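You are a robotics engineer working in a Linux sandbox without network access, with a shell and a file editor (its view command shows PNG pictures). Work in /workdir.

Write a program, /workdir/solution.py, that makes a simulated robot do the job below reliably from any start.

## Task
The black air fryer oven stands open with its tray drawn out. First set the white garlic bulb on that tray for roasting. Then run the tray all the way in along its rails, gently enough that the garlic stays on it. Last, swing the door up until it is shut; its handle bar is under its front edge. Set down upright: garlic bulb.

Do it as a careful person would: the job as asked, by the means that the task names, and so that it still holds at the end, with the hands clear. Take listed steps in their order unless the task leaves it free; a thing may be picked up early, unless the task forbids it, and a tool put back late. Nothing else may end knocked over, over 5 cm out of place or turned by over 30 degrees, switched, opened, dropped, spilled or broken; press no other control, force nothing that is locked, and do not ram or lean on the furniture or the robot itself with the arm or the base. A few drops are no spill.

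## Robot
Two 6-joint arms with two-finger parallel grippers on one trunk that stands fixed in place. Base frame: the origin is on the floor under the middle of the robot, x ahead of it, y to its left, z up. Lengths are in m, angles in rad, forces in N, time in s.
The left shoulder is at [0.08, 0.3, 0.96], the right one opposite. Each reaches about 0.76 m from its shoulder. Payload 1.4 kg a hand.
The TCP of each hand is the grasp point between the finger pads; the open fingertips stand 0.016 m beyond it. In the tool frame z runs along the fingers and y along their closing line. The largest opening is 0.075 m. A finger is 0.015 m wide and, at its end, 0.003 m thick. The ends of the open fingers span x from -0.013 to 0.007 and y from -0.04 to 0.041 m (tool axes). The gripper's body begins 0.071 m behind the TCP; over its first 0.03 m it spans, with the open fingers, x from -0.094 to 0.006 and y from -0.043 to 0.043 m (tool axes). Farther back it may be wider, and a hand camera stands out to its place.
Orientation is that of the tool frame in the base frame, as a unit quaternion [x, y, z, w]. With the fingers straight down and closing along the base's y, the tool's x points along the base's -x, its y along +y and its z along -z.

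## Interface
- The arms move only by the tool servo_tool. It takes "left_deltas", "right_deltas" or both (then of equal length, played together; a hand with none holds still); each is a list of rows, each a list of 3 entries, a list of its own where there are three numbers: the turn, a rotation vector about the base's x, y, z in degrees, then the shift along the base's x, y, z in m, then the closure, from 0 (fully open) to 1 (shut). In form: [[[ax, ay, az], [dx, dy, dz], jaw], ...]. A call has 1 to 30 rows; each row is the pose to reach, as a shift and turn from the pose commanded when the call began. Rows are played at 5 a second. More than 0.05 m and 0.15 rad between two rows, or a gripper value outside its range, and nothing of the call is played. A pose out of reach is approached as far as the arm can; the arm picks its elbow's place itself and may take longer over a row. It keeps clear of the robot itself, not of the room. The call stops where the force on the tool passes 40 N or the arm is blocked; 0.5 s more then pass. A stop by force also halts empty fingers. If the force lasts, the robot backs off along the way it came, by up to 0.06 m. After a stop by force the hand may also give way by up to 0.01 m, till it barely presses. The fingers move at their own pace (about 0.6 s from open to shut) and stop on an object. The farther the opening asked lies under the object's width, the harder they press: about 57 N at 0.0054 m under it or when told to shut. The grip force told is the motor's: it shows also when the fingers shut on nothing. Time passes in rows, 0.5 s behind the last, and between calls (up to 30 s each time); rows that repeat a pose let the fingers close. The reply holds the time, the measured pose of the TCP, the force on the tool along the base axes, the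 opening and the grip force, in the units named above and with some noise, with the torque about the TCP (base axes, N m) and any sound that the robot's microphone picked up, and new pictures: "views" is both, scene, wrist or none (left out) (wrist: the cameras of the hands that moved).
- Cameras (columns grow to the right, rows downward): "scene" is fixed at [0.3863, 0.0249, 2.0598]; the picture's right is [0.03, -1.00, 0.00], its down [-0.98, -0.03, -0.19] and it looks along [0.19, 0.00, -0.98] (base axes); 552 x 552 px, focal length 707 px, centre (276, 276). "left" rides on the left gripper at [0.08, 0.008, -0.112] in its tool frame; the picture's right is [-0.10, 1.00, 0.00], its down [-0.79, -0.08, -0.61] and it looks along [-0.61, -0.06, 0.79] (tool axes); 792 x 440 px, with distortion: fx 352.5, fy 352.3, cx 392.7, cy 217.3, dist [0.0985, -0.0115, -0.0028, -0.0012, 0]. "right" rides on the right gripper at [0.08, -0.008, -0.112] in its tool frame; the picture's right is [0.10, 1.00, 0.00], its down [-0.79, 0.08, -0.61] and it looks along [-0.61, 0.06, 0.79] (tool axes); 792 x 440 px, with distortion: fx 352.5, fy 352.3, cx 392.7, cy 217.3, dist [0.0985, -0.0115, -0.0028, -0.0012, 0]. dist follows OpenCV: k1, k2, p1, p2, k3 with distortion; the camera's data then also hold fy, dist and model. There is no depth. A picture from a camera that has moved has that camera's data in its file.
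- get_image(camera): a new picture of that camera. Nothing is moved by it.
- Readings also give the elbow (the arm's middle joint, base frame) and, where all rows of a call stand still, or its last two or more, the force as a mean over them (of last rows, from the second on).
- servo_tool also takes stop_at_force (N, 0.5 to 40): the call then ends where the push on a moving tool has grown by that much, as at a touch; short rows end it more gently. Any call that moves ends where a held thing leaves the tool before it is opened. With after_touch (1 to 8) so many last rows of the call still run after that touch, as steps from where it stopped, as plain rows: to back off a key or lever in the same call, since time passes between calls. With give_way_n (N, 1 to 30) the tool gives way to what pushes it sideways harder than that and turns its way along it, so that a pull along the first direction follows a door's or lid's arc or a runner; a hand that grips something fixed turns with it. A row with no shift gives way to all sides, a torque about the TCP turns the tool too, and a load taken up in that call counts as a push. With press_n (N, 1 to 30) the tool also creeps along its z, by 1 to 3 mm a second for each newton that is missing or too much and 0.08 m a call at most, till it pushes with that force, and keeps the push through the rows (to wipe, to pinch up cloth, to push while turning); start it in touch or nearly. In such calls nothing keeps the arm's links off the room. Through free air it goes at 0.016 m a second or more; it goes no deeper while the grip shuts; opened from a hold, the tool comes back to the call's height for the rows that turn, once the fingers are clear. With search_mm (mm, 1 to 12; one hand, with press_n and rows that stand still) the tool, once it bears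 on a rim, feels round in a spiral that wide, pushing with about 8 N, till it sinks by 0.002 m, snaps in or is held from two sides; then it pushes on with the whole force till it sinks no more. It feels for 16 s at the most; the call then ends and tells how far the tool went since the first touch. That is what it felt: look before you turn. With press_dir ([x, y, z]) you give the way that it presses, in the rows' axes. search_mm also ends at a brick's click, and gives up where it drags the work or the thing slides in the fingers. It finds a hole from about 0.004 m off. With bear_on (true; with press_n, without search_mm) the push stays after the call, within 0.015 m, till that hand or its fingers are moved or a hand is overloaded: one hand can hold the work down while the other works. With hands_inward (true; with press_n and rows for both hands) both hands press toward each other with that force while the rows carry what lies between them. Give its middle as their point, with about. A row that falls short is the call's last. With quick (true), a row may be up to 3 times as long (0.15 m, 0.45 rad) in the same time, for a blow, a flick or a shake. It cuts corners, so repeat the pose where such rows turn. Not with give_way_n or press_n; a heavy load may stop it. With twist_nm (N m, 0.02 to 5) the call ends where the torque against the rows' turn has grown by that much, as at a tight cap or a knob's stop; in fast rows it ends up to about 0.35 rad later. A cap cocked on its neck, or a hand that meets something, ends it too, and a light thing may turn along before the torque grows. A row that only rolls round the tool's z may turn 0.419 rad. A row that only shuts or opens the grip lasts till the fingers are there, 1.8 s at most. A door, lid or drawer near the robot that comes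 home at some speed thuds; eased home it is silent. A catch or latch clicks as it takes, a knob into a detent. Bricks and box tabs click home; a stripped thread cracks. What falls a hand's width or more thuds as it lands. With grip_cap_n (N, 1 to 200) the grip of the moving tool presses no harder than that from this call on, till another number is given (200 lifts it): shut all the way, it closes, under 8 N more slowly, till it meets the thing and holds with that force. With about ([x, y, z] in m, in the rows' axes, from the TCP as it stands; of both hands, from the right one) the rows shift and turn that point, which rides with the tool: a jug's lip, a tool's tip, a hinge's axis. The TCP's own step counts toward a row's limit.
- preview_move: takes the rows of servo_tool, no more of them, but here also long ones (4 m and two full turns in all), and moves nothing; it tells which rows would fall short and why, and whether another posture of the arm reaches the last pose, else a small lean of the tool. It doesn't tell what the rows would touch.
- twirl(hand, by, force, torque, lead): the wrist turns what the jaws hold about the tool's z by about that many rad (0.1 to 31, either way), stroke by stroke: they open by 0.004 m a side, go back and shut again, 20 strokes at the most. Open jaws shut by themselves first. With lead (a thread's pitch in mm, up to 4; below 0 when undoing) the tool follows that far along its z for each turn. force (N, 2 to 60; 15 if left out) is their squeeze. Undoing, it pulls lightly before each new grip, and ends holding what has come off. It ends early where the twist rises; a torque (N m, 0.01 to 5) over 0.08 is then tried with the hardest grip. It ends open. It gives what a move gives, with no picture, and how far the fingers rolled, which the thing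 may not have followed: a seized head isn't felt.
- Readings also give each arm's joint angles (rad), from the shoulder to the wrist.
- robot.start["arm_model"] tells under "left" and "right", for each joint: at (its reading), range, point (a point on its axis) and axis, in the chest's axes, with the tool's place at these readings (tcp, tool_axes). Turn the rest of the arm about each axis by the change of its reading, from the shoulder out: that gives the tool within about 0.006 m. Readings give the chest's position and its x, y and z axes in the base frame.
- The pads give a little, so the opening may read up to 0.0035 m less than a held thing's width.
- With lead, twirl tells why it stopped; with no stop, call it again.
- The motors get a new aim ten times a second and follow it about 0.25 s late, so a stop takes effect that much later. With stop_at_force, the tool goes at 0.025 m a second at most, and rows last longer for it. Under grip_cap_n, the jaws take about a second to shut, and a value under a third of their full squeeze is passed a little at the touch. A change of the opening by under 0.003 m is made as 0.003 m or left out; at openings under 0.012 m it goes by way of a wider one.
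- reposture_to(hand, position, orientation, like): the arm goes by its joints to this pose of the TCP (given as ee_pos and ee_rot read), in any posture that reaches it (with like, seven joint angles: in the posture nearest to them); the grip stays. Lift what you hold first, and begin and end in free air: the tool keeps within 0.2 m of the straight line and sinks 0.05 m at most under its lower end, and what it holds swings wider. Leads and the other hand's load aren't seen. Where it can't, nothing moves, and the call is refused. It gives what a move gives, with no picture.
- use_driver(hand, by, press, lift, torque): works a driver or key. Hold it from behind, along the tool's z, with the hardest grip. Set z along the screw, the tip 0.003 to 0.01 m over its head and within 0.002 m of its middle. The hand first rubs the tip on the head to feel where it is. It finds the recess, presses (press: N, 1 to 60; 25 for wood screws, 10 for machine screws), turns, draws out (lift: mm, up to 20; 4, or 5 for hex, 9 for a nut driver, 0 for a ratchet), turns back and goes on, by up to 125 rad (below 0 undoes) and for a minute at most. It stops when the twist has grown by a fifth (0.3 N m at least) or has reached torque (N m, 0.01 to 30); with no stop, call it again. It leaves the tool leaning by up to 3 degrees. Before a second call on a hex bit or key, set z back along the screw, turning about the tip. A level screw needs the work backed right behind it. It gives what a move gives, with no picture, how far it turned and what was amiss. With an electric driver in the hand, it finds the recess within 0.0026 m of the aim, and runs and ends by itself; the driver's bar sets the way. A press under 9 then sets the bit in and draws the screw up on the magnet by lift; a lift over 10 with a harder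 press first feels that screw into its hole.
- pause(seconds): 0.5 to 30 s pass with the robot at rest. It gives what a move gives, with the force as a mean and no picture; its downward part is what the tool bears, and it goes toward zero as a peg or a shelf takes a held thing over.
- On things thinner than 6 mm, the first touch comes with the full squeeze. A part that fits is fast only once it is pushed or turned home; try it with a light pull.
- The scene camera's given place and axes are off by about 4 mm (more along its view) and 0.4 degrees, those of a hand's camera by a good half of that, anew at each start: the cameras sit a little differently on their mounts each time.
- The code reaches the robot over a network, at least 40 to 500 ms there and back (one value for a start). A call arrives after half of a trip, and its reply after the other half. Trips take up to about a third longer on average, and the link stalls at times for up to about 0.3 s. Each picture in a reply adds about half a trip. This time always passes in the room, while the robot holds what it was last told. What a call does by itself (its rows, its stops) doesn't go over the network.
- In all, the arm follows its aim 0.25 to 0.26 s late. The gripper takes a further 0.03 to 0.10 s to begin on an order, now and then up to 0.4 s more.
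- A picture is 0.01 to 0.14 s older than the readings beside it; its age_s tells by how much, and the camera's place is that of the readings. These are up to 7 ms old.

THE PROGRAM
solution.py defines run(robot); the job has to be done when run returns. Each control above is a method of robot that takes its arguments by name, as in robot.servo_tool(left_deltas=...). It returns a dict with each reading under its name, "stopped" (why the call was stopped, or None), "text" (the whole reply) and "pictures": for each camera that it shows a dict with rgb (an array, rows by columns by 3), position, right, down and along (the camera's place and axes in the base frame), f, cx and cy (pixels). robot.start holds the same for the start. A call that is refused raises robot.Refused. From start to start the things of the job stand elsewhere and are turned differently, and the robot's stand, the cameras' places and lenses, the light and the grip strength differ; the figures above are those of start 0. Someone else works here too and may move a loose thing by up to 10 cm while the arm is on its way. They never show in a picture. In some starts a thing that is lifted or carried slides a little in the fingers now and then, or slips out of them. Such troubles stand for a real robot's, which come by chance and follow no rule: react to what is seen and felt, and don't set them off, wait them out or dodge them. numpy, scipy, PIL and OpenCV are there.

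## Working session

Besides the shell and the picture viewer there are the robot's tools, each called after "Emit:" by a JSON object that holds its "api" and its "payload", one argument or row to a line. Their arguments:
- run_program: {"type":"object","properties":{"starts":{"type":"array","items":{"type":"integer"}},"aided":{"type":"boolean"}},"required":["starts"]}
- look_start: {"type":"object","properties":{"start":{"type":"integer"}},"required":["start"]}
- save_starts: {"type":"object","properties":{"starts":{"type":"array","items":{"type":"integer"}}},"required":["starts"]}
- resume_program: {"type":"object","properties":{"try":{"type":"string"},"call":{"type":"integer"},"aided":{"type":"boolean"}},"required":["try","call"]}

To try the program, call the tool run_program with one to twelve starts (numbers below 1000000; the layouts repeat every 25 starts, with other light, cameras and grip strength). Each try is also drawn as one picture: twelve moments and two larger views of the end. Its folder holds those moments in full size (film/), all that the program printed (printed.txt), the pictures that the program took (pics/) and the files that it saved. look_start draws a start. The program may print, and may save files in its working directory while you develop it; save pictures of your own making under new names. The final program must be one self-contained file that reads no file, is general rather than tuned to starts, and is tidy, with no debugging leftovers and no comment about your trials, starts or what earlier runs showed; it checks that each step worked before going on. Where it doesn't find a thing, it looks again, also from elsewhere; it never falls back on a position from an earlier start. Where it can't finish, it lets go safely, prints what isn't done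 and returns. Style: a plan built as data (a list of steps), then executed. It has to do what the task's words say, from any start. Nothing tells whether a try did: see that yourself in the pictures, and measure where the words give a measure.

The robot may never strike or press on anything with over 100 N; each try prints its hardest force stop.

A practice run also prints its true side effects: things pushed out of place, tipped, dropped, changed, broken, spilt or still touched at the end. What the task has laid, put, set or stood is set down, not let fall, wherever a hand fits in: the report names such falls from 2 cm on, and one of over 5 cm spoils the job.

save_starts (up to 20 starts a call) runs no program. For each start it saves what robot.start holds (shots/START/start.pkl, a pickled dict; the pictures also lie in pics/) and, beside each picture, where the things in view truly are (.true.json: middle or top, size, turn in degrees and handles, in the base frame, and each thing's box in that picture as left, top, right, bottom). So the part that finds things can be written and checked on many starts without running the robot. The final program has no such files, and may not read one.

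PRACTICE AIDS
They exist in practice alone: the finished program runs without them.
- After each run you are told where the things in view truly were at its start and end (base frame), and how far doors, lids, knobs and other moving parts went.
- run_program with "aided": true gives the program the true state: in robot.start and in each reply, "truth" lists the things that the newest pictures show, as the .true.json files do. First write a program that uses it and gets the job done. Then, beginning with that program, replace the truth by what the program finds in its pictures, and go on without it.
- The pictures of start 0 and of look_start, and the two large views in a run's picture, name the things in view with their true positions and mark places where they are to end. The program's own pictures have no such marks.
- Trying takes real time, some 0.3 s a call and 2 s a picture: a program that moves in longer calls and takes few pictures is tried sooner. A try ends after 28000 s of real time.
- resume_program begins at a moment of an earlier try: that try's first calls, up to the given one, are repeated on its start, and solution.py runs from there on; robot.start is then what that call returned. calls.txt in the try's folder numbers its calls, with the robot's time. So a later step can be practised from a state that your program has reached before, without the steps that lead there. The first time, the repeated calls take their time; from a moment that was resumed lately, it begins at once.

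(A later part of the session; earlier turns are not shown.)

```bash
cd /workdir/dev && cat p2_vision.py
```

```text
# ---------------------------------------------------------------- pictures

def sample(image, pixels):
    return ndimage.map_coordinates(image, [pixels[..., 1], pixels[..., 0]], order=1)


def gradient(image, blur):
    return [ndimage.gaussian_filter(image, blur, order=order) * blur for order in ((0, 1), (1, 0))]


def whiteness(rgb):
    """High on the garlic; low on the yellow stone and on everything dark."""
    return rgb[..., 2] - 0.55 * rgb[..., 1]


def yellowness(rgb):
    return np.log((rgb[..., 1] + 8) / (rgb[..., 2] + 8))


def redness(rgb):
    return np.log((rgb[..., 0] + 8) / (rgb[..., 1] + 8))


class View:
    """A picture with its camera."""

    def __init__(self, picture):
        self.rgb = np.asarray(picture["rgb"], np.float32)
        self.grey = np.log(self.rgb.mean(2) + 20)
        self.eye = np.array(picture["position"], float)
        axes = np.array([picture[key] for key in ("right", "down", "along")]).T
        self.axes = Rotation.from_matrix(axes).as_matrix()
        self.focal = np.array([picture["f"], picture.get("fy", picture["f"])])
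        self.centre = np.array([picture["cx"], picture["cy"]])
        self.lens = np.array(picture.get("dist", np.zeros(5)), float)
        self.free = np.ones(self.grey.shape, np.float32)

    def project(self, points):
        local = (np.asarray(points) - self.eye) @ self.axes
        depth = np.maximum(local[..., 2], 1e-3)
        x, y = local[..., 0] / depth, local[..., 1] / depth
        r = np.minimum(x * x + y * y, 3.0)
        k1, k2, p1, p2, k3 = self.lens
        gain = 1 + r * (k1 + r * (k2 + r * k3))
        bent = [x * gain + 2 * p1 * x * y + p2 * (r + 2 * x * x),
                y * gain + 2 * p2 * x * y + p1 * (r + 2 * y * y)]
        return np.stack(bent, -1) * self.focal + self.centre

    def rays(self, pixels):
        flat = (np.reshape(pixels, (-1, 1, 2)) - self.centre) / self.focal
        flat = cv2.undistortPoints(flat, np.eye(3), self.lens).reshape(-1, 2)
        return unit(np.c_[flat, np.ones(len(flat))]) @ self.axes.T

    def hide(self, points, margin=9):
        """Leave the convex outline of these points out of all fits."""
        pixels = np.clip(self.project(points), -5000, 5000).astype(np.int32)
        outline = cv2.convexHull(pixels)
        cv2.fillConvexPoly(self.free, outline, 0.0)
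        cv2.polylines(self.free, [outline], True, 0.0, 2 * margin)

    def move(self, rotation, about, shift):
        self.axes = rotation @ self.axes
        self.eye = about + rotation @ (self.eye - about) + shift


class Plan:
    """The scene picture redrawn from straight above, true to scale at one height."""
    STEP = 0.002

    def __init__(self, view, height):
        self.xs = np.arange(0.3, 1.05, self.STEP)
        self.ys = np.arange(-0.7, 0.65, self.STEP)
        self.points = grid(self.xs, self.ys, [height]).reshape(len(self.xs), -1, 3)
        pixels = view.project(self.points).astype(np.float32)
        self.rgb = cv2.remap(view.rgb, pixels, None, cv2.INTER_LINEAR, borderMode=cv2.BORDER_REPLICATE)
        self.seen = sample(view.free, pixels) > 0.5


def edge_pieces(view, edges):
    """Straight edges (end, end, weight) cut into the pieces that the picture shows, six points each."""
    points, tangents, weights = [], [], []
    for a, b, weight in edges:
        pieces = max(1, round(np.linalg.norm(b - a) / 0.03))
        for piece in a + (np.arange(6 * pieces) + 0.5).reshape(-1, 6, 1) / (6 * pieces) * (b - a):
            pixels = view.project(piece)
            if sample(view.free, pixels).min() > 0.5:
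                points.append(piece)
                tangents.append(unit(view.project(piece + 1e-3 * unit(b - a)) - pixels))
                weights.append(weight / pieces)
    return np.array(points), np.array(tangents), np.array(weights)


def align_edges(view, edges, reach, step):
    """The shift, within reach, that lays the edges on the picture, and how well they then match."""
    points, tangents, weights = edge_pieces(view, edges)
    shift, limits = np.zeros(3), np.asarray(reach, float)
    if len(points) < 4:
        return shift, 0.0
    pixels_per_metre = view.focal[0] / np.linalg.norm(points - view.eye, axis=-1).mean()
    for _ in range(3):
        du, dv = (slope * view.free for slope in gradient(view.grey, max(1.0, 0.7 * step * pixels_per_metre)))
        shifts = shift + grid(*[span(limit, step) for limit in limits])
        pixels = view.project(points + shifts[:, None, None])
        across = sample(du, pixels) * tangents[..., 1] - sample(dv, pixels) * tangents[..., 0]
        match = np.abs((across / (np.abs(across) + 0.06)).mean(2)) @ weights / weights.sum()
        best = np.argmax(match - 0.03 * (shifts ** 2).sum(1) / np.max(reach) ** 2)
        shift, limits, step = shifts[best], 1.6 * step * (limits > 0), 0.4 * step
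    return shift, match[best]


def finger_edges(opening):
    """The edges of both fingers that their own camera sees, in tool axes."""
    edges = []
    for side in (-1, 1):
        for line in FINGER_LINES:
            points = (np.array(line) + opening / 2 * Y) * [1, side, 1]
            edges += [(a, b, 1.0) for a, b in zip(points, points[1:])]
    return edges


def tube_edges(a, b, radius, eye, weight):
    side = radius * unit(np.cross(b - a, a - eye))
    return [(a + side, b + side, weight), (a - side, b - side, weight)]


def handle_edges(oven, eye):
    ends = (-BAR_HALF_LENGTH, BAR_HALF_LENGTH)
    edges = tube_edges(*(oven.on_door(BAR_ALONG, 0.85 * y, BAR_OUT) for y in ends), BAR_RADIUS, eye, 2.0)
    for y in ends:
        post = (oven.on_door(BAR_ALONG, y, out) for out in (DOOR_OUTER + 0.006, BAR_OUT - 0.008))
        edges += tube_edges(*post, BAR_RADIUS, eye, 1.0)
    return edges


def door_end_edges(oven):
    corners = [oven.on_door(DOOR_LENGTH, side * DOOR_HALF_WIDTH, out)
               for side, out in ((-1, DOOR_INNER), (1, DOOR_INNER), (1, DOOR_OUTER), (-1, DOOR_OUTER))]
    return [(corners[i - 1], corners[i], weight) for i, weight in enumerate((0.5, 1.5, 0.5, 1.5))]


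def tray_front_edges(oven):
    corners = [oven.on_tray(0.005, side * TRAY_HALF_WIDTH, z)
               for side, z in ((-1, TRAY_RIM), (1, TRAY_RIM), (1, TRAY_BOTTOM), (-1, TRAY_BOTTOM))]
    return [(corners[i - 1], corners[i], weight) for i, weight in enumerate((0.5, 1.0, 0.5, 1.0))]


def door_plan_edges(oven):
    """The edges of the open door and of its window that show from above."""
    def at(along, y):
        return oven.on_door(along, y, DOOR_INNER)
    edges = []
    for top, half in ((DOOR_LENGTH, DOOR_HALF_WIDTH), (WINDOW_TOP, WINDOW_HALF_WIDTH)):
        edges.append((at(top, -half), at(top, half), 2.0))
        edges += [(at(0.15, y), at(top, y), 1.0) for y in (-half, half)]
    return edges


def find_oven(view):
    """The open oven in the scene picture, or None."""
    plan = Plan(view, COUNTER_Z + 0.055)
    red = ndimage.uniform_filter(plan.rgb[..., 0], 3)
    dark = np.clip(0.65 - red / np.percentile(red[plan.seen], 75), -0.3, 0.3)
    dark = (dark * plan.seen)[::2, ::2].astype(np.float32)
    offsets = grid(span(0.3, 2 * plan.STEP), span(0.3, 2 * plan.STEP), [0.0])
    side = round(np.sqrt(len(offsets)))
    candidates = []
    for yaw in np.radians(span(24, 3)):
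        x, y, _ = (offsets @ turn(yaw * Z)).T
        x, y = x + DOOR_LENGTH * np.sin(DOOR_OPEN), np.abs(y) - DOOR_HALF_WIDTH
        depth = np.minimum(x, -y)
        kernel = (np.sign(depth) * (np.abs(depth) < 0.028) * (x < 0.2)).reshape(side, side)
        match = cv2.filter2D(dark, -1, kernel.astype(np.float32), borderType=cv2.BORDER_CONSTANT)
        x, y, _ = plan.points[::2, ::2][np.unravel_index(match.argmax(), match.shape)]
        candidates.append((match.max(), yaw, np.array([x, y, COUNTER_Z])))
    _, rough_yaw, origin = max(candidates, key=lambda c: c[0])
    front = Oven(origin, rough_yaw).world(-0.22 * X)
    best, best_match = None, 0.2
    for yaw in rough_yaw + np.radians(span(4, 0.5)):
        oven = Oven(front + 0.22 * turn(yaw * Z) @ X, yaw)
        shift, match = align_edges(view, door_plan_edges(oven), (0.016, 0.016, 0), 0.002)
        if match > best_match:
            best, best_match = Oven(oven.origin + shift, yaw), match
    return best


def room_tilt(view, room, guess, doubt):
    """The turn that lays the picture's straight lines along the room's axes."""
    grey = (255 * (view.rgb.mean(2) / 255) ** 0.7).astype(np.uint8)
    lines = cv2.createLineSegmentDetector().detect(grey)[0]
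    if lines is None:
        return guess
    a, b = lines.reshape(-1, 2, 2).astype(float).transpose(1, 0, 2)
    length = np.linalg.norm(b - a, axis=1)
    keep = (length > 22) & (sample(view.free, (3 * a + b) / 4) * sample(view.free, (a + 3 * b) / 4) > 0.5)
    if keep.sum() < 6:
        return guess
    normals = unit(np.cross(view.rays(a[keep]), view.rays(b[keep])))
    weight = np.minimum(length[keep], 100) / 50

    def misfit(vectors):
        return np.abs(normals @ np.swapaxes(turn(vectors), -1, -2) @ room).min(-1)

    offsets = grid(*[span(2.5 * doubt, doubt / 3)] * 3)
    votes = np.exp(-(misfit(guess + offsets) / 0.015) ** 2) @ weight
    best = guess + offsets[np.argmax(votes - 0.5 * (offsets ** 2).sum(1) / doubt ** 2)]
    for width in (0.02, 0.01):
        def residuals(v):
            return np.r_[np.sqrt(weight) * np.tanh(misfit(v) / width), 0.5 * (v - guess) / doubt]
        best = least_squares(residuals, best).x
    return best


def garlic_outline(view, waist, axis):
    """Points along the garlic's outline in the picture, with their outward normals."""
    u = unit(np.cross(axis, [0.3, 0.9, 0.1]))
    angles = np.linspace(0, 2 * np.pi, 24, endpoint=False)
    circle = np.outer(np.cos(angles), u) + np.outer(np.sin(angles), np.cross(axis, u))
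    radii, heights = GARLIC_RINGS.T[:, :, None, None]
    rings = view.project(waist + radii * circle + (heights - GARLIC_WAIST) * axis).astype(np.float32)
    body, stem = (cv2.convexHull(part.reshape(-1, 2)).reshape(-1, 2) for part in (rings[:4], rings[3:]))
    spacing = cv2.arcLength(body, True) / 70
    points, normals = [], []
    for hull, other in ((body, stem), (stem, body)):
        sides = np.roll(hull, -1, 0) - hull
        ends = np.cumsum(np.linalg.norm(sides, axis=1))
        walked = np.arange(spacing / 2, ends[-1], spacing)
        index = np.searchsorted(ends, walked)
        along = unit(sides[index])
        on_hull = hull[index] + sides[index] - along * (ends[index] - walked)[:, None]
        outward = along[:, ::-1] * [1, -1]
        outer = [cv2.pointPolygonTest(other, tuple(p), False) < 0 for p in (on_hull + outward).tolist()]
        points.append(on_hull[outer])
        normals.append(outward[outer])
    return np.concatenate(points), np.concatenate(normals)


def leaning(lean):
    return turn([lean[0], lean[1], 0.0]) @ Z


def outline_matcher(view, blur):
    """Rates outlines by how much paler than stone, or lighter than shade, they are inside."""
    hidden = ndimage.binary_dilation(ndimage.uniform_filter(redness(view.rgb), 3) > 0.8, iterations=4)
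    slopes = [gradient(image, blur) for image in (yellowness(view.rgb), -np.log(view.rgb[..., 2] + 10))]

    def match(points, normals):
        yellower, darker = (sample(du, points) * normals[:, 0] + sample(dv, points) * normals[:, 1]
                            for du, dv in slopes)
        step = np.maximum(yellower, 0.2 * darker - 0.01 * blur) * (1 - sample(hidden.view(np.uint8), points))
        return (step / (np.abs(step) + 0.035)).mean(-1)
    return match


def fit_garlic(view, near, reach, axes=(Z,), free_axis=False):
    """The garlic's pose near a place, from its outline in a picture."""
    coarse, fine = outline_matcher(view, 3.0), outline_matcher(view, 1.3)
    distance = np.linalg.norm(near - view.eye)
    middle = view.project(near)
    slides = grid(*[span(reach / distance * view.focal[0], 4.0)] * 2)
    guesses = []
    for axis in axes:
        points, normals = garlic_outline(view, near, axis)
        for scale in np.exp(span(min(reach / distance, 0.2), 0.05)):
            match = coarse(middle + scale * (points[::2] - middle) + slides[:, None], normals[::2])
            waist = view.eye + view.rays(middle + slides[match.argmax()])[0] * distance / scale
            guesses.append(Bulb(waist, axis, match.max()))

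    def refined(guess):
        frame = Rotation.align_vectors([guess.axis], [Z])[0].as_matrix()

        def pose(v):
            return guess.waist + 0.002 * v[:3], frame @ leaning(0.1 * v[3:]) if free_axis else guess.axis

        v = np.zeros(5 if free_axis else 3)
        for match in (coarse, fine):
            result = minimize(lambda v: -match(*garlic_outline(view, *pose(v))), v, method="Nelder-Mead",
                              options={"initial_simplex": np.vstack([v, v + np.eye(len(v))]),
                                       "xatol": 0.05, "fatol": 1e-3, "maxfev": 250})
            v = result.x
        return Bulb(*pose(v), -result.fun)

    guesses.sort(key=lambda bulb: -bulb.match)
    return max(map(refined, guesses[:2 + len(axes) // 4]), key=lambda bulb: bulb.match)


def find_garlic(view, oven):
    """The garlic, seen from above on the oven or on the counter to its right, or None."""
    plan = Plan(view, COUNTER_Z + GARLIC_WAIST)
    offsets = grid(span(0.04, plan.STEP), span(0.04, plan.STEP))
    radius, angle = np.hypot(*offsets.T), np.arctan2(*offsets.T)
    side = round(np.sqrt(len(offsets)))

    def mean(image, where):
        return cv2.filter2D(image, -1, (where / where.sum()).reshape(side, side).astype(np.float32))

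    white, yellow = whiteness(plan.rgb), yellowness(plan.rgb)
    contrasts = []
    for direction in np.radians(np.arange(0, 360, 45)):
        sector = np.cos(angle - direction) > np.cos(np.pi / 8)
        contrasts.append(mean(white, sector & (radius > 0.006) & (radius < 0.022))
                         - mean(white, sector & (radius > 0.03) & (radius < 0.04)))
    pale = np.clip((np.percentile(yellow[plan.seen], 75) - mean(yellow, radius < 0.02)) / 0.15, 0, 1)
    x, y, _ = np.moveaxis(oven.local(plan.points), -1, 0)
    allowed = plan.seen & (y < DOOR_HALF_WIDTH) & (x > -0.32) & ((x < 0.1) | (y < -0.25))
    match = np.sort(contrasts, 0)[1:5].mean(0) / np.percentile(plan.rgb[plan.seen][:, 1], 75) * pale * allowed
    if match.max() < 0.12:
        return None
    rough = plan.points[np.unravel_index(match.argmax(), match.shape)]
    found = fit_garlic(view, oven.resting(view.eye, rough), 0.01)
    return found._replace(waist=oven.resting(view.eye, found.waist))


def find_berries(view):
    """Where red fruit lies on the counter."""
    plan = Plan(view, COUNTER_Z + 0.018)
    red = ndimage.binary_opening((redness(plan.rgb) > 0.9) & plan.seen, iterations=3)
    labels, count = ndimage.label(red)
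    return [plan.points[labels == label].mean(0) for label in range(1, count + 1)]
```

```bash
cd /workdir/dev && cat e4.py dbg.py build.py lg2.py mont.py
```

```text
def sight(hand, oven, edges, reach, name):
    view = hand.look(oven.axes)
    shift, match = align_edges(view, edges(view), (reach,) * 3, reach / 8)
    hand.offset = hand.offset - shift
    view.move(np.eye(3), view.eye, -shift); overlay(view, name, edges(view))
    note(name, 'tilt', np.degrees(hand.tilt).round(1), 'off', mm(hand.offset), match)

def run(robot):
    L, R = Hand(robot, 'left'), Hand(robot, 'right')
    oven = find_oven(View(robot.start['pictures']['scene']))
    L.go(([0.33, 0.28, 1.03], attitude(0, 45)))
    allE = lambda v: handle_edges(oven, v.eye) + door_end_edges(oven) + tray_front_edges(oven)
    L.go((oven.world([-0.333, 0, 0.106]), attitude(-10, 30)))
    sight(L, oven, allE, 0.03, 'front')
    y = 0.06
    L.grip(0.008, rows=1)
    L.go((oven.world([-0.30, y, 0.11]), attitude(-10, 22, -90)), (oven.world([-0.2, y, 0.1]), attitude(-10, 22, -90)))
    sight(L, oven, lambda v: tray_front_edges(oven), 0.006, 'tray')
    def tip(p, A): return p - A @ [0, 0, 0.016], A
    note('ease', L.ease(*tip(oven.on_tray(-0.012, y, 0.085), attitude(-10, 22, -90))))
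    L.go(tip(oven.on_tray(0.16, y, 0.085), attitude(-12, 12, -90)), speed=0.05)
    for k in range(12):
        p = L.position; L.nudge(0.003 * X); note('push', mm(oven.local(L.position + L.axes @ [0, 0, .016])), mm(L.position - p))
        if L.aim.position[0] - L.reading.position[0] > 0.009: break
    oven.tray_in = 0.17
    L.go((oven.world([-0.1, y, 0.11]), attitude(-10, 15, -90)), (oven.world([-0.32, y, 0.11]), attitude(-10, 15, -90)))
    L.grip(0.075, rows=1)
    y = -0.005
    A = attitude(0, 25, -90)
    L.go((oven.world([-0.30, y, 0.07]), A))
    sight(L, oven, allE, 0.01, 'door'); note(true_of(robot, 'tray'))
    W = 0.021
    L.grip(W, rows=1)
    low = np.array([0, W / 2 + 0.003, 0.016]); low[1] *= -np.sign(A[2, 1])
    def lowtip(): return mm(oven.local(L.position + L.axes @ low))
    note('ease', L.ease(oven.world([-0.268, y, 0.006]) - A @ low, A, 0.0025), lowtip())
    L.nudge(-0.014 * Z, speed=0.03); note('down', lowtip(), ypr(L.axes))
    for k in range(7):
        left = -0.229 - lowtip()[0] / 1000
        if left < 0.0015 or L.aim.position[0] - L.reading.position[0] > 0.012: break
        L.nudge((left - 0.008 if left > 0.02 else min(left, 0.004)) * X, speed=0.03); note('in', lowtip(), ypr(L.axes), mm(L.aim.position - L.reading.position))
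    L.grip(0, 60, rows=1); L.look(oven.axes); note(true_of(robot, 'door'), lowtip())
    hinge = oven.on_door(0, y, 0)
    hold = (oven.on_door(BAR_ALONG, y, BAR_OUT, np.radians(81)) - L.position) @ L.axes; note('hold', mm(hold))
    hold[0] = 0
    def angle():
        d = oven.local(L.position + L.axes @ hold) - oven.local(hinge)
        return round(np.degrees(np.arctan2(-d[0], d[2]) - np.arctan2(BAR_OUT, BAR_ALONG)), 1), round(np.hypot(d[0], d[2]), 4)
    def aim(a, yaw, pitch, lift):
        B = attitude(yaw, pitch, -90)
        p = oven.on_door(BAR_ALONG, y, BAR_OUT, np.radians(a)) - B @ hold
        C = attitude(yaw, pitch - np.degrees(0.55 * lift / 0.24), -90)
        up = attitude(yaw, pitch)[:, 0] * -1
        return p + 0.55 * lift * up + 0.45 * lift * Z, C
    def swing(rows):
        for row in rows:
            ok = L.go(aim(*row), speed=0.07, views='wrist')
            note('swing', row, angle(), true_of(robot, 'door'), ypr(L.axes), mm(L.aim.position - L.reading.position), L.spare_reach(*L.aim))
            if not ok: return False
        return True
    ok = swing([(81, 0, 25, 0.04), (73, 0, 32, 0.045), (65, 0, 39, 0.045), (57, 0, 46, 0.045), (52, 0, 50, 0.045)])
    L.grip(0, 10, rows=1)
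    ok = ok and swing([(54, 0, 35, 0.025), (54, 0, 20, 0.025), (54, -3, 8, 0.03), (46, -6, 6, 0.05), (38, -9, 4, 0.045), (30, -12, 2, 0.035), (22, -15, 0, 0.025), (14, -15, 0, 0.015), (6, -15, 0, 0.005), (2, -15, 0, 0.0)])
    for k in range(8):
        if not ok: break
        p = L.position; ok = L.nudge(0.003 * X); note('push', angle(), true_of(robot, 'door'), mm(L.position - p))
        if L.aim.position[0] - L.reading.position[0] > 0.011: break
    L.grip(0.04, rows=1)
    L.nudge(-0.07 * L.axes[:, 2]); L.grip(0.075, rows=1)
    oven.door = 0.
    sight(L, oven, lambda v: handle_edges(oven, v.eye), 0.01, 'shut'); note(true_of(robot, 'door'))
    L.go(([0.4, 0.28, 1.1], attitude(0, 20, -45)), ([0.33, 0.28, 1.03], attitude(0, 45)), views='both')

# ---- development only
import pickle as _pickle
np.set_printoptions(precision=4, suppress=True, linewidth=200)
_LOG = []
_TXT = open("notes.txt", "w")
def note(*a):
    print(f"[{len(_LOG)}]", *[(x.round(4) if isinstance(x, np.ndarray) else round(x, 4) if isinstance(x, float) else x) for x in a], file=_TXT, flush=True)
def mm(v):
    return (np.asarray(v) * 1000).round(1)
def ypr(R):
    return Rotation.from_matrix(R @ np.array([-Z, Y, X])).as_euler("ZYX", degrees=True).round(1)
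def overlay(view, name, edges=(), bulb=None):
    im = (255 * (view.rgb / 255) ** .8).astype("uint8").copy()
    for a, b, _ in edges:
        cv2.polylines(im, [(view.project(np.linspace(a, b, 8)) * 16).astype(np.int32)], False, (0, 255, 0), 1, cv2.LINE_AA, 4)
    if bulb is not None:
        for q in garlic_outline(view, bulb.waist, bulb.axis)[0]:
            cv2.circle(im, tuple((q * 16).astype(int).tolist()), 12, (0, 255, 0), -1, cv2.LINE_AA, 4)
    if im.shape[1] > 600:
        im = im[::-1, ::-1]
    cv2.imwrite(f"ov_{len(_LOG):03d}_{name}.jpg", im[..., ::-1])
class Spy:
    def __init__(self, robot):
        self._r = robot; self.start = robot.start; _LOG.append(("start", {}, robot.start)); self.truth = robot.start.get("truth")
    def __getattr__(self, name):
        def call(**kw):
            r = getattr(self._r, name)(**kw)
            _LOG.append((name, kw, r))
            if r.get("truth"): self.truth = r["truth"]
            for h in ("left", "right"):
                if h + "_deltas" in kw:
                    extra = [l for l in r["text"].split("\n") if not l.startswith(("left", "right", "chest", "time", "truth"))]
                    rows = kw[h + "_deltas"]
                    print(f"    c{len(_LOG)-1} {h[0]} t{r['time']} n{len(rows)} d{mm(rows[-1][1])} j{rows[-1][2]:.2f} -> {mm(r[h+'_ee_pos'])} F{r[h+'_wrist_force']} w{r[h+'_gripper_width']} g{r[h+'_grip_force']} {r['stopped'] or ''} {str(extra)[:300] if extra else ''}", file=_TXT, flush=True)
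            return r
        return call
def true_of(robot, name):
    if name == "garlic":
        return [(t["centre"], t["tilt"]) for t in robot.truth or () if t["name"] == "garlic bulb"]
    return [t["now"] for t in robot.truth or () if t["name"] == "air fryer oven " + name and "now" in t]
_run = run
def run(robot):
    try:
        _run(Spy(robot))
    finally:
        _pickle.dump(_LOG, open("log.pkl", "wb"))
import sys,re
# build.py [final] parts...
args=sys.argv[1:];final=args[:1]==['final'];args=args[final:]
parts=args or ['p1_base.py','p2_vision.py','p3_hand.py','p4_plan.py','p5_steps.py']
s=''.join(open('/workdir/dev/'+p).read().rstrip()+'\n\n\n' for p in parts).rstrip()+'\n'
if final: s=''.join(l for l in s.splitlines(True) if not l.rstrip().endswith('#dbg'))
else: s+=open('/workdir/dev/dbg.py').read()
open('/workdir/solution.py','w').write(s);compile(s,'s','exec');print(len(s.splitlines()),'lines')
from kin import *
import sys
L=pickle.load(open(f'/workdir/runs/{sys.argv[1]}/log.pkl','rb'));h=sys.argv[2]
a=Arm(L[0][2]['arm_model'][h])
def rd(r): return np.array(r[h+'_ee_pos']),Rot.from_quat(r[h+'_ee_rot']).as_matrix()
p,R=rd(L[0][2])
for i,(n,kw,r) in enumerate(L):
    if h+'_deltas' in kw:
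        row=kw[h+'_deltas'][-1];p=p+row[1];R=Rot.from_rotvec(row[0],degrees=True).as_matrix()@R
        q=np.array(r[h+'_joint angles'])[[0,1,3,4,5,6]]
        if int(sys.argv[3])<=i<=int(sys.argv[4]):
            qa,e=a.ik(p,R,q)
            p0,R0=a.fk(q);J=[]
            for k in range(6):
                p1,R1=a.fk(q+1e-5*np.eye(6)[k]);J.append(np.r_[p1-p0,Rot.from_matrix(R1@R0.T).as_rotvec()]/1e-5)
            tau=np.array(J)@np.r_[r[h+'_wrist_force'],r[h+'_moment']]
            print(i,'dq',qa-q,'tau',-tau.round(2),r[h+'_wrist_force'])
        if r['stopped']: p,R=rd(r)
import sys,numpy as np
from PIL import Image,ImageDraw
# usage: mont.py out cols gamma files...
out,cols,g=sys.argv[1],int(sys.argv[2]),float(sys.argv[3])
ims=[]
for f in sys.argv[4:]:
    im=Image.open(f).convert('RGB')
    if ('left' in f or 'right' in f): im=im.rotate(180)
    im=Image.fromarray(((np.array(im)/255.)**g*255).astype('uint8'))
    ImageDraw.Draw(im).text((4,4),'/'.join(f.split('/')[-3:]),fill=(255,255,0)); ims.append(im)
w=max(i.width for i in ims);h=max(i.height for i in ims)
M=Image.new('RGB',(w*cols,h*((len(ims)+cols-1)//cols)))
for k,i in enumerate(ims): M.paste(i,(k%cols*w,k//cols*h))
M.save(out)
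```

```bash
cd /workdir && ls runs/008_start0 runs/008_start0/* | head -80; cat runs/008_start0/notes.txt | cut -c1-220 | head -120; cat shots/0/pics/*scene*.true.json | head -c 3500
```

```text
runs/008_start0/calls.txt
runs/008_start0/film.png
runs/008_start0/log.pkl
runs/008_start0/notes.txt
runs/008_start0/ov_004_front.jpg
runs/008_start0/ov_007_tray.jpg
runs/008_start0/ov_021_door.jpg
runs/008_start0/ov_062_shut.jpg
runs/008_start0/printed.txt
runs/008_start0/solution.py

runs/008_start0:
calls.txt
film
film.png
log.pkl
notes.txt
ov_004_front.jpg
ov_007_tray.jpg
ov_021_door.jpg
ov_062_shut.jpg
pics
printed.txt
solution.py

runs/008_start0/film:
00_0s.png
01_12s.png
02_18s.png
03_30s.png
04_47s.png
05_58s.png
06_63s.png
07_74s.png
08_86s.png
09_97s.png
10_104s.png
11_113s.png

runs/008_start0/pics:
000_left.json
000_left.png
000_right.json
000_right.png
000_scene.json
000_scene.png
004_left.json
004_left.png
008_left.json
008_left.png
026_left.json
026_left.png
042_left.json
042_left.png
044_left.json
044_left.png
045_left.json
045_left.png
046_left.json
046_left.png
048_left.json
048_left.png
049_left.json
049_left.png
052_left.json
052_left.png
053_left.json
053_left.png
054_left.json
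054_left.png
055_left.json
055_left.png
057_left.json
057_left.png
058_left.json
058_left.png
059_left.json
059_left.png
061_left.json
061_left.png
    c1 l t3.1 n7 d[ 22.7 -22.7 145.2] j0.00 -> [ 329.9  280.4 1030. ] F[3.4, 1.8, 3.8] w0.0749 g0.0  
    c2 l t5.2 n6 d[ 114.7 -117.   -10. ] j0.00 -> [ 441.   164.3 1018.2] F[-6.2, 4.1, -3.2] w0.0749 g0.1  
    c3 l t6.3 n1 d[0. 0. 0.] j0.00 -> [ 441.1  164.2 1018.2] F[-2.7, 2.2, -2.1] w0.0749 g0.1  
[4] front tilt [0.9 2.1 1.4] off [  5.5  -3.8 -10.4] 0.567
    c4 l t12.5 n1 d[0. 0. 0.] j0.89 -> [ 442.   163.4 1018.1] F[-2.1, 1.5, -1.3] w0.008 g0.0  
    c5 l t17.0 n18 d[128.   62.6   4.4] j0.89 -> [ 571.5  225.2 1028.6] F[-6.2, -1.4, -0.4] w0.008 g0.1  
    c6 l t18.1 n1 d[0. 0. 0.] j0.89 -> [ 571.6  225.3 1028.7] F[-4.3, -0.2, -0.9] w0.008 g0.0  
[7] tray tilt [-0.7  3.7  1.4] off [ 10.9  -2.9 -12.6] 0.7015
    c7 l t20.0 n3 d[ 21.1   1.6 -11.1] j0.89 -> [ 591.3  226.1 1013.3] F[-6.1, -0.1, -0.6] w0.008 g0.0  
    c8 l t21.5 n1 d[1.4 0.8 4.3] j0.89 -> [ 594.4  227.6 1018.5] F[-2.9, -1.5, 2.5] w0.008 g0.1  
    c9 l t22.8 n1 d[-1.7 -0.7 -0.9] j0.89 -> [ 594.5  226.8 1019.6] F[0.5, -0.4, 0.8] w0.008 g0.1  
    c10 l t23.9 n1 d[-1.8  0.1 -2. ] j0.89 -> [ 593.8  226.6 1017.7] F[3.0, -0.9, 1.1] w0.008 g0.0  
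[11] ease 0.0012
    c11 l t28.5 n18 d[172.4  -1.4   0.3] j0.89 -> [ 761.3  222.5 1013.6] F[-15.8, -1.3, 0.4] w0.008 g0.0  
    c12 l t29.7 n1 d[3. 0. 0.] j0.89 -> [ 763.8  222.5 1014.2] F[-12.4, -0.9, -0.3] w0.008 g0.2  
[13] push [11.8 56.2 84.1] [2.5 0.  0.6]
    c13 l t30.8 n1 d[3. 0. 0.] j0.89 -> [ 767.1  222.8 1014.1] F[-11.4, 0.4, -0.4] w0.008 g0.1  
[14] push [15.1 56.5 84. ] [ 3.3  0.3 -0.1]
    c14 l t31.9 n1 d[3. 0. 0.] j0.89 -> [ 767.5  221.4 1014. ] F[-17.9, 0.3, -0.4] w0.008 g0.1  
[15] push [15.4 54.9 83.7] [ 0.4 -1.4 -0.1]
    c15 l t33.1 n1 d[3. 0. 0.] j0.89 -> [ 767.4  220.8 1014. ] F[-20.8, 0.4, 0.5] w0.008 g0.0  
[16] push [15.2 54.1 83.5] [-0.1 -0.6  0. ]
    c16 l t34.2 n1 d[3. 0. 0.] j0.89 -> [ 767.8  220.  1014. ] F[-22.3, 2.8, 1.4] w0.0076 g0.1  
[17] push [15.5 53.  83.4] [ 0.4 -0.8  0. ]
    c17 l t37.6 n12 d[-331.7   -0.4   21.7] j0.89 -> [ 449.8  225.6 1036.5] F[6.0, 0.8, 0.2] w0.008 g0.1  
    c18 l t39.1 n1 d[0. 0. 0.] j0.00 -> [ 448.6  225.8 1035.2] F[2.2, 0.1, 0.8] w0.0749 g0.1  
    c19 l t40.6 n3 d[ 19.4 -65.2 -40. ] j0.00 -> [464.5 163.1 998.4] F[-2.9, 3.3, 0.2] w0.0749 g0.0  
    c20 l t41.8 n1 d[0. 0. 0.] j0.00 -> [464.5 163.  998.5] F[-3.3, 2.1, -1.0] w0.0749 g0.0  
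[21] door tilt [0.4 2.7 1.5] off [ 13.9  -1.6 -13.1] 0.6233
[21] [-0.0]
    c21 l t46.9 n1 d[0. 0. 0.] j0.72 -> [464.1 162.5 996.7] F[-1.6, 1.4, 0.9] w0.0209 g0.0  
    c22 l t49.1 n6 d[ 22.8  -3.5 -44.6] j0.72 -> [486.5 156.5 950.1] F[-3.1, -0.9, 2.8] w0.0209 g0.1  
    c23 l t50.2 n1 d[0.4 2.5 2. ] j0.72 -> [488.9 158.3 953.7] F[-0.5, -0.8, 1.8] w0.0209 g0.0  
    c24 l t51.4 n1 d[-2.   0.7 -1.6] j0.72 -> [489.  158.6 953.7] F[-0.7, -0.7, 0.9] w0.0209 g0.2  
    c25 l t52.5 n1 d[-2.1  0.4 -1.6] j0.72 -> [487.4 159.5 952.3] F[1.3, -1.4, 1.9] w0.0209 g0.1  
[26] ease 0.0007 [-267.4   -4.6    6.2]
    c26 l t54.0 n3 d[  0.   0. -14.] j0.72 -> [488.2 159.2 945.5] F[-1.4, -1.2, 3.6] w0.0209 g0.0  
[27] down [-266.3   -5.    -0.4] [ -0.2  23.8 -90.5]
    c27 l t56.0 n5 d[29.3  0.   0. ] j0.72 -> [514.7 159.4 945.2] F[-5.3, 0.1, 1.5] w0.0209 g0.1  
[28] in [-239.7   -4.6   -0.6] [ -0.2  23.4 -90.7] [ 0.5  1.5 -8.4]
    c28 l t57.2 n1 d[4. 0. 0.] j0.72 -> [518.  159.  945.4] F[-4.6, -0.1, 2.3] w0.0209 g0.0  
[29] in [-236.4   -5.    -0.4] [ -0.2  23.4 -90.7] [ 1.2  1.9 -8.6]
    c29 l t58.3 n1 d[4. 0. 0.] j0.72 -> [519.7 158.8 945.2] F[-8.6, 1.3, 3.3] w0.0209 g0.0  
[30] in [-234.7   -5.1   -0.6] [ -0.3  23.4 -90.6] [ 3.5  2.1 -8.4]
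    c30 l t59.4 n1 d[4. 0. 0.] j0.72 -> [521.4 158.6 945.1] F[-14.2, 3.2, 4.8] w0.0209 g0.0  
[31] in [-233.2   -5.4   -0.8] [ -0.7  23.9 -90.5] [ 5.8  2.3 -8.3]
    c31 l t60.6 n1 d[4. 0. 0.] j0.72 -> [526.4 158.  945. ] F[-13.3, 1.9, 4.8] w0.0209 g0.1  
[32] in [-228.2   -5.9   -0.9] [ -0.8  24.  -90.5] [ 4.8  2.9 -8.2]
    c32 l t61.8 n1 d[0. 0. 0.] j1.00 -> [526.4 157.3 946.6] F[-3.2, -0.1, 2.3] w0.0228 g0.0 stopped in row 1 (left hand): the force on the tool passed its limit at 40 N (the readings are from after the stop); the command
    c33 l t63.5 n1 d[0. 0. 0.] j1.00 -> [525.  157.1 942.9] F[0.1, -1.0, -0.3] w0.0137 g57.6  ['stops so far: 1, the hardest at 40 N']
[34] [81.1] [-229.8   -6.9   -3.2]
[34] hold [-1.7  1.8 -0.8]
    c34 l t65.4 n3 d[ 7.9  1.5 34.2] j1.00 -> [525.  156.5 946.2] F[3.1, -0.3, -10.0] w0.0137 g57.0  ['stops so far: 1, the hardest at 40 N']
[35] swing (81, 0, 25, 0.04) (np.float64(80.2), np.float64(0.2401)) [80.8] [ -1.   25.4 -90.4] [ 9.3  2.3 34.6] 0.2599
    c35 l t67.2 n3 d[ 5.5 -0.  36.6] j1.00 -> [528.6 157.7 974.4] F[3.5, -2.0, -9.0] w0.0137 g56.6  ['stops so far: 1, the hardest at 40 N']
[36] swing (73, 0, 32, 0.045) (np.float64(73.4), np.float64(0.2381)) [74.0] [ -0.3  32.9 -90.4] [11.3  1.1 43. ] 0.2199
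    c36 l t69.0 n3 d[ 8.8 -0.1 31. ] j1.00 -> [ 535.5  157.6 1003.8] F[-3.2, 0.1, -8.4] w0.0137 g57.2  ['stops so far: 1, the hardest at 40 N']
[37] swing (65, 0, 39, 0.045) (np.float64(66.0), np.float64(0.2366)) [66.5] [ -0.5  40.7 -90.6] [13.2  1.1 44.6] 0.1699
    c37 l t70.7 n3 d[13.1 -0.1 29.5] j1.00 -> [ 546.4  157.4 1034.2] F[-2.5, 0.6, -9.2] w0.0137 g56.9  ['stops so far: 1, the hardest at 40 N']
[38] swing (57, 0, 46, 0.045) (np.float64(58.1), np.float64(0.2356)) [58.8] [ -0.3  48.1 -90.6] [15.3  1.2 43.7] 0.1137
    c38 l t72.3 n2 d[10.1 -0.1 17.6] j1.00 -> [ 556.1  157.6 1052.8] F[-10.5, 0.6, -10.0] w0.0137 g57.0  ['stops so far: 1, the hardest at 40 N']
[39] swing (52, 0, 50, 0.045) (np.float64(53.0), np.float64(0.2344)) [53.7] [  0.1  52.5 -90.3] [15.7  1.  42.6] 0.0784
    c39 l t74.2 n1 d[0. 0. 0.] j1.00 -> [ 556.1  157.6 1053.3] F[-1.4, -1.0, -5.1] w0.0141 g12.9  ['stops so far: 1, the hardest at 40 N']
    c40 l t75.5 n2 d[-15.    0.  -20.7] j1.00 -> [ 551.1  156.3 1053.6] F[4.4, -1.8, 1.2] w0.0141 g12.6  ['stops so far: 1, the hardest at 40 N']
[41] swing (54, 0, 35, 0.025) (np.float64(53.5), np.float64(0.2388)) [54.0] [ -0.4  36.5 -90.3] [ 5.7  2.3 21.1] 0.1527
    c41 l t77.3 n3 d[-3.5  0.   2. ] j1.00 -> [ 547.9  157.2 1052. ] F[0.2, 0.0, 0.2] w0.0141 g12.2  ['stops so far: 1, the hardest at 40 N']
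[42] swing (54, 0, 20, 0.025) (np.float64(54.2), np.float64(0.2406)) [54.5] [ -0.8  22.2 -90.1] [ 5.4  1.4 24.8] 0.2075
    c42 l t79.0 n2 d[-2.7 -0.2  5.9] j1.00 -> [ 545.   159.1 1052.4] F[-0.9, -1.9, 1.2] w0.0141 g12.5  ['stops so far: 1, the hardest at 40 N']
[43] swing (54, -3, 8, 0.03) (np.float64(54.4), np.float64(0.243)) [54.5] [ -2.5  10.7 -89.7] [ 5.6 -0.7 30.3] 0.2396
    c43 l t80.9 n4 d[17.1 -0.4 49.2] j1.00 -> [ 562.9  159.5 1082.8] F[-8.5, 1.9, -4.2] w0.0141 g12.8  ['stops so far: 1, the hardest at 40 N']
[44] swing (46, -6, 6, 0.05) (np.float64(46.1), np.float64(0.2423)) [46.3] [ -5.4   8.6 -90. ] [ 4.8 -1.4 49. ] 0.2091
    c44 l t82.7 n3 d[19.3 -0.2 21.6] j1.00 -> [ 583.6  159.8 1109.3] F[-3.8, 0.0, -4.5] w0.0141 g12.2  ['stops so far: 1, the hardest at 40 N']
[45] swing (38, -9, 4, 0.045) (np.float64(38.1), np.float64(0.242)) [38.2] [ -8.4   6.1 -90. ] [ 3.3 -1.9 44.2] 0.1826
    c45 l t84.2 n2 d[22.9 -0.1 13.5] j1.00 -> [ 608.3  158.6 1131.7] F[-10.4, 2.2, -2.8] w0.0137 g11.0  ['stops so far: 1, the hardest at 40 N']
[46] swing (30, -12, 2, 0.035) (np.float64(30.2), np.float64(0.2406)) [30.2] [-11.7   4.  -89.9] [ 1.5 -0.8 35.3] 0.1552
    c46 l t86.0 n3 d[26.3 -0.1  9.9] j1.00 -> [ 634.2  160.3 1149.7] F[-11.7, 1.7, -3.3] w0.0137 g10.3  ['stops so far: 1, the hardest at 40 N']
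[47] swing (22, -15, 0, 0.025) (np.float64(22.7), np.float64(0.2394)) [22.8] [-14.4   2.  -89.8] [ 1.9 -2.7 27.2] 0.126
    c47 l t87.8 n3 d[29.5 -0.3  5.9] j1.00 -> [ 662.8  159.4 1164.9] F[-13.4, 2.2, -4.3] w0.0133 g8.8  ['stops so far: 1, the hardest at 40 N']
[48] swing (14, -15, 0, 0.015) (np.float64(14.9), np.float64(0.2388)) [15.2] [-14.6   1.6 -89.8] [ 2.8 -2.  17.8] 0.0953
    c48 l t89.6 n3 d[31.4 -0.3  1.6] j1.00 -> [ 693.8  158.4 1176.5] F[-12.5, 0.7, -3.8] w0.0133 g9.1  ['stops so far: 1, the hardest at 40 N']
[49] swing (6, -15, 0, 0.005) (np.float64(6.9), np.float64(0.2384)) [7.4] [-14.6   1.5 -89.7] [ 3.2 -1.3  7.9] 0.0648
    c49 l t91.1 n2 d[16.2 -0.1 -0.9] j1.00 -> [ 709.6  158.3 1180.9] F[-14.2, 2.0, -2.9] w0.0133 g9.1  ['stops so far: 1, the hardest at 40 N']
[50] swing (2, -15, 0, 0.0) (np.float64(3.0), np.float64(0.2384)) [3.6] [-14.8   1.  -89.7] [ 3.6 -1.3  2.6] 0.0497
    c50 l t92.5 n1 d[3. 0. 0.] j1.00 -> [ 713.3  159.8 1182. ] F[-13.2, 2.0, -3.6] w0.0133 g8.4  ['stops so far: 1, the hardest at 40 N']
[51] push (np.float64(2.1), np.float64(0.2387)) [2.8] [3.7 1.5 1.1]
    c51 l t93.6 n1 d[3. 0. 0.] j1.00 -> [ 715.9  158.5 1182.4] F[-14.2, 1.8, -4.5] w0.0133 g8.4  ['stops so far: 1, the hardest at 40 N']
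[52] push (np.float64(1.4), np.float64(0.2385)) [2.1] [ 2.6 -1.3  0.4]
    c52 l t94.8 n1 d[3. 0. 0.] j1.00 -> [ 719.4  159.  1183.5] F[-8.8, 1.3, -3.7] w0.0133 g8.5  ['stops so far: 1, the hardest at 40 N']
[53] push (np.float64(0.6), np.float64(0.2389)) [1.2] [3.5 0.5 1.1]
    c53 l t96.0 n1 d[3. 0. 0.] j1.00 -> [ 722.2  158.7 1184. ] F[-10.1, 1.1, -3.3] w0.0133 g8.7  ['heard: click', 'stops so far: 1, the hardest at 40 N']
[54] push (np.float64(-0.1), np.float64(0.2389)) [0.6] [ 2.8 -0.3  0.5]
    c54 l t97.1 n1 d[3. 0. 0.] j1.00 -> [ 724.7  159.3 1184.5] F[-7.8, 0.6, -1.6] w0.0133 g8.4  ['stops so far: 1, the hardest at 40 N']
[55] push (np.float64(-0.7), np.float64(0.239)) [0.0] [2.5 0.6 0.5]
    c55 l t98.3 n1 d[3. 0. 0.] j1.00 -> [ 725.3  158.5 1184.3] F[-12.3, 2.0, -3.3] w0.0133 g8.2  ['stops so far: 1, the hardest at 40 N']
[56] push (np.float64(-0.9), np.float64(0.2387)) [-0.0] [ 0.6 -0.8 -0.2]
    c56 l t99.4 n1 d[3. 0. 0.] j1.00 -> [ 726.7  157.8 1183.9] F[-17.1, 2.9, -4.3] w0.0129 g7.6  ['stops so far: 1, the hardest at 40 N']
[57] push (np.float64(-1.2), np.float64(0.2381)) [-0.0] [ 1.4 -0.7 -0.4]
    c57 l t100.6 n1 d[3. 0. 0.] j1.00 -> [ 729.1  157.5 1184. ] F[-14.2, 2.0, -3.0] w0.0129 g6.0  ['stops so far: 1, the hardest at 40 N']
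[58] push (np.float64(-1.8), np.float64(0.2378)) [-0.0] [ 2.4 -0.3  0.1]
    c58 l t102.0 n1 d[0. 0. 0.] j0.47 -> [ 730.7  159.7 1185.3] F[-10.7, 1.9, -1.7] w0.0399 g0.1  ['stops so far: 1, the hardest at 40 N']
    c59 l t104.5 n8 d[-67.5  18.3   1.6] j0.47 -> [ 673.5  174.  1171.4] F[10.2, -0.9, 1.8] w0.0399 g0.0  ['stops so far: 1, the hardest at 40 N']
    c60 l t105.8 n1 d[0. 0. 0.] j0.00 -> [ 673.2  174.  1171. ] F[6.1, -1.1, 1.1] w0.0749 g0.0  ['stops so far: 1, the hardest at 40 N']
    c61 l t107.1 n1 d[0. 0. 0.] j0.00 -> [ 673.2  174.  1171. ] F[6.1, -1.4, 0.4] w0.0749 g0.0  ['stops so far: 1, the hardest at 40 N']
[62] shut tilt [-1.2  3.8  0.9] off [ 15.5  -3.2 -14.9] 0.6938
[62] [0.5]
    c62 l t112.5 n19 d[-355.1  108.  -140.2] j0.00 -> [ 314.8  283.9 1040. ] F[2.8, -0.9, 1.2] w0.0749 g0.0  ['stops so far: 1, the hardest at 40 N']
{"time_s": 0.0, "things": [{"name": "garlic bulb", "centre": [0.638, -0.131, 0.943], "size": [0.052, 0.045, 0.057], "yaw": 160.0, "tilt": 0, "foot_top_z": [0.914, 0.971], "box": [365, 243, 397, 275]}, {"name": "air fryer oven tray", "top": [0.745, 0.17, 0.993], "size": [0.28, 0.2], "yaw": -90.0}, {"name": "air fryer oven tray", "centre": [0.745, 0.17, 0.993], "handles": [[0.625, 0.17, 1.005]], "moves": "slides", "axis": [-1.0, 0.0, 0.0], "now": 0.17, "shut_open": [0.0, 0.17], "box": [90, 109, 296, 255]}, {"name": "air fryer oven door", "centre": [0.642, 0.17, 0.948], "handles": [[0.533, 0.17, 0.925]], "moves": "turns", "axis": [0.0, -1.0, 0.0], "pivot": [0.773, 0.17, 0.934], "now": 81.8, "shut_open": [0.0, 88.0], "box": [77, 173, 306, 326]}, {"name": "fruit tartlet", "centre": [0.53, 0.4, 0.933], "corners": [[0.522, 0.37, 0.936], [0.56, 0.392, 0.936], [0.538, 0.43, 0.936], [0.5, 0.408, 0.936]], "top_z": 0.952, "box": [30, 295, 70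, 334]}, {"name": "hulled strawberry", "centre": [0.625, -0.208, 0.932], "size": [0.034, 0.034, 0.036], "yaw": -180.0, "tilt": 0, "foot_top_z": [0.914, 0.95], "box": [417, 258, 438, 279]}, {"name": "snack tray", "centre": [0.585, 0.43, 0.925], "size": [0.22, 0.3, 0.022], "yaw": -176.0, "tilt": 0, "foot_top_z": [0.914, 0.936], "box": [0, 213, 127, 349]}, {"name": "fruit tartlet", "centre": [0.55, 0.5, 0.933], "corners": [[0.547, 0.469, 0.936], [0.581, 0.497, 0.936], [0.553, 0.531, 0.936], [0.519, 0.503, 0.936]], "top_z": 0.952, "box": [0, 283, 9, 316]}, {"name": "fruit tartlet", "centre": [0.6, 0.43, 0.933], "corners": [[0.618, 0.405, 0.936], [0.625, 0.448, 0.936], [0.582, 0.455, 0.936], [0.575, 0.412, 0.936]], "top_z": 0.952, "box": [16, 252, 55, 290]}, {"name": "fruit tartlet", "centre": [0.63, 0.351, 0.932], "corners": [[0.643, 0.323, 0.936], [0.658, 0.364, 0.935], [0.616, 0.379, 0.935], [0.601, 0.338, 0.936]], "top_z": 0.95, "box": [66, 235, 88, 274]}, {"name": "fruit tartlet", "centre": [0.63, 0.51, 0.933], "corners": [[0.608, 0.488, 0.936], [0.652, 0.488, 0.936], [0.652, 0.532, 0.936], [0.608, 0.532, 0.936]], "top_z": 0.952, "box": [0, 236, 8, 266]}, {"name": "can drawer", "centre": [0.744, -0.11, 0.746], "handles": [[0.498, -0.11, 0.768]], "moves": "slides", "axis": [-1.0, 0.0, 0.0], "now": 0.0, "shut_open": [0.0, 0.432]}]}
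```

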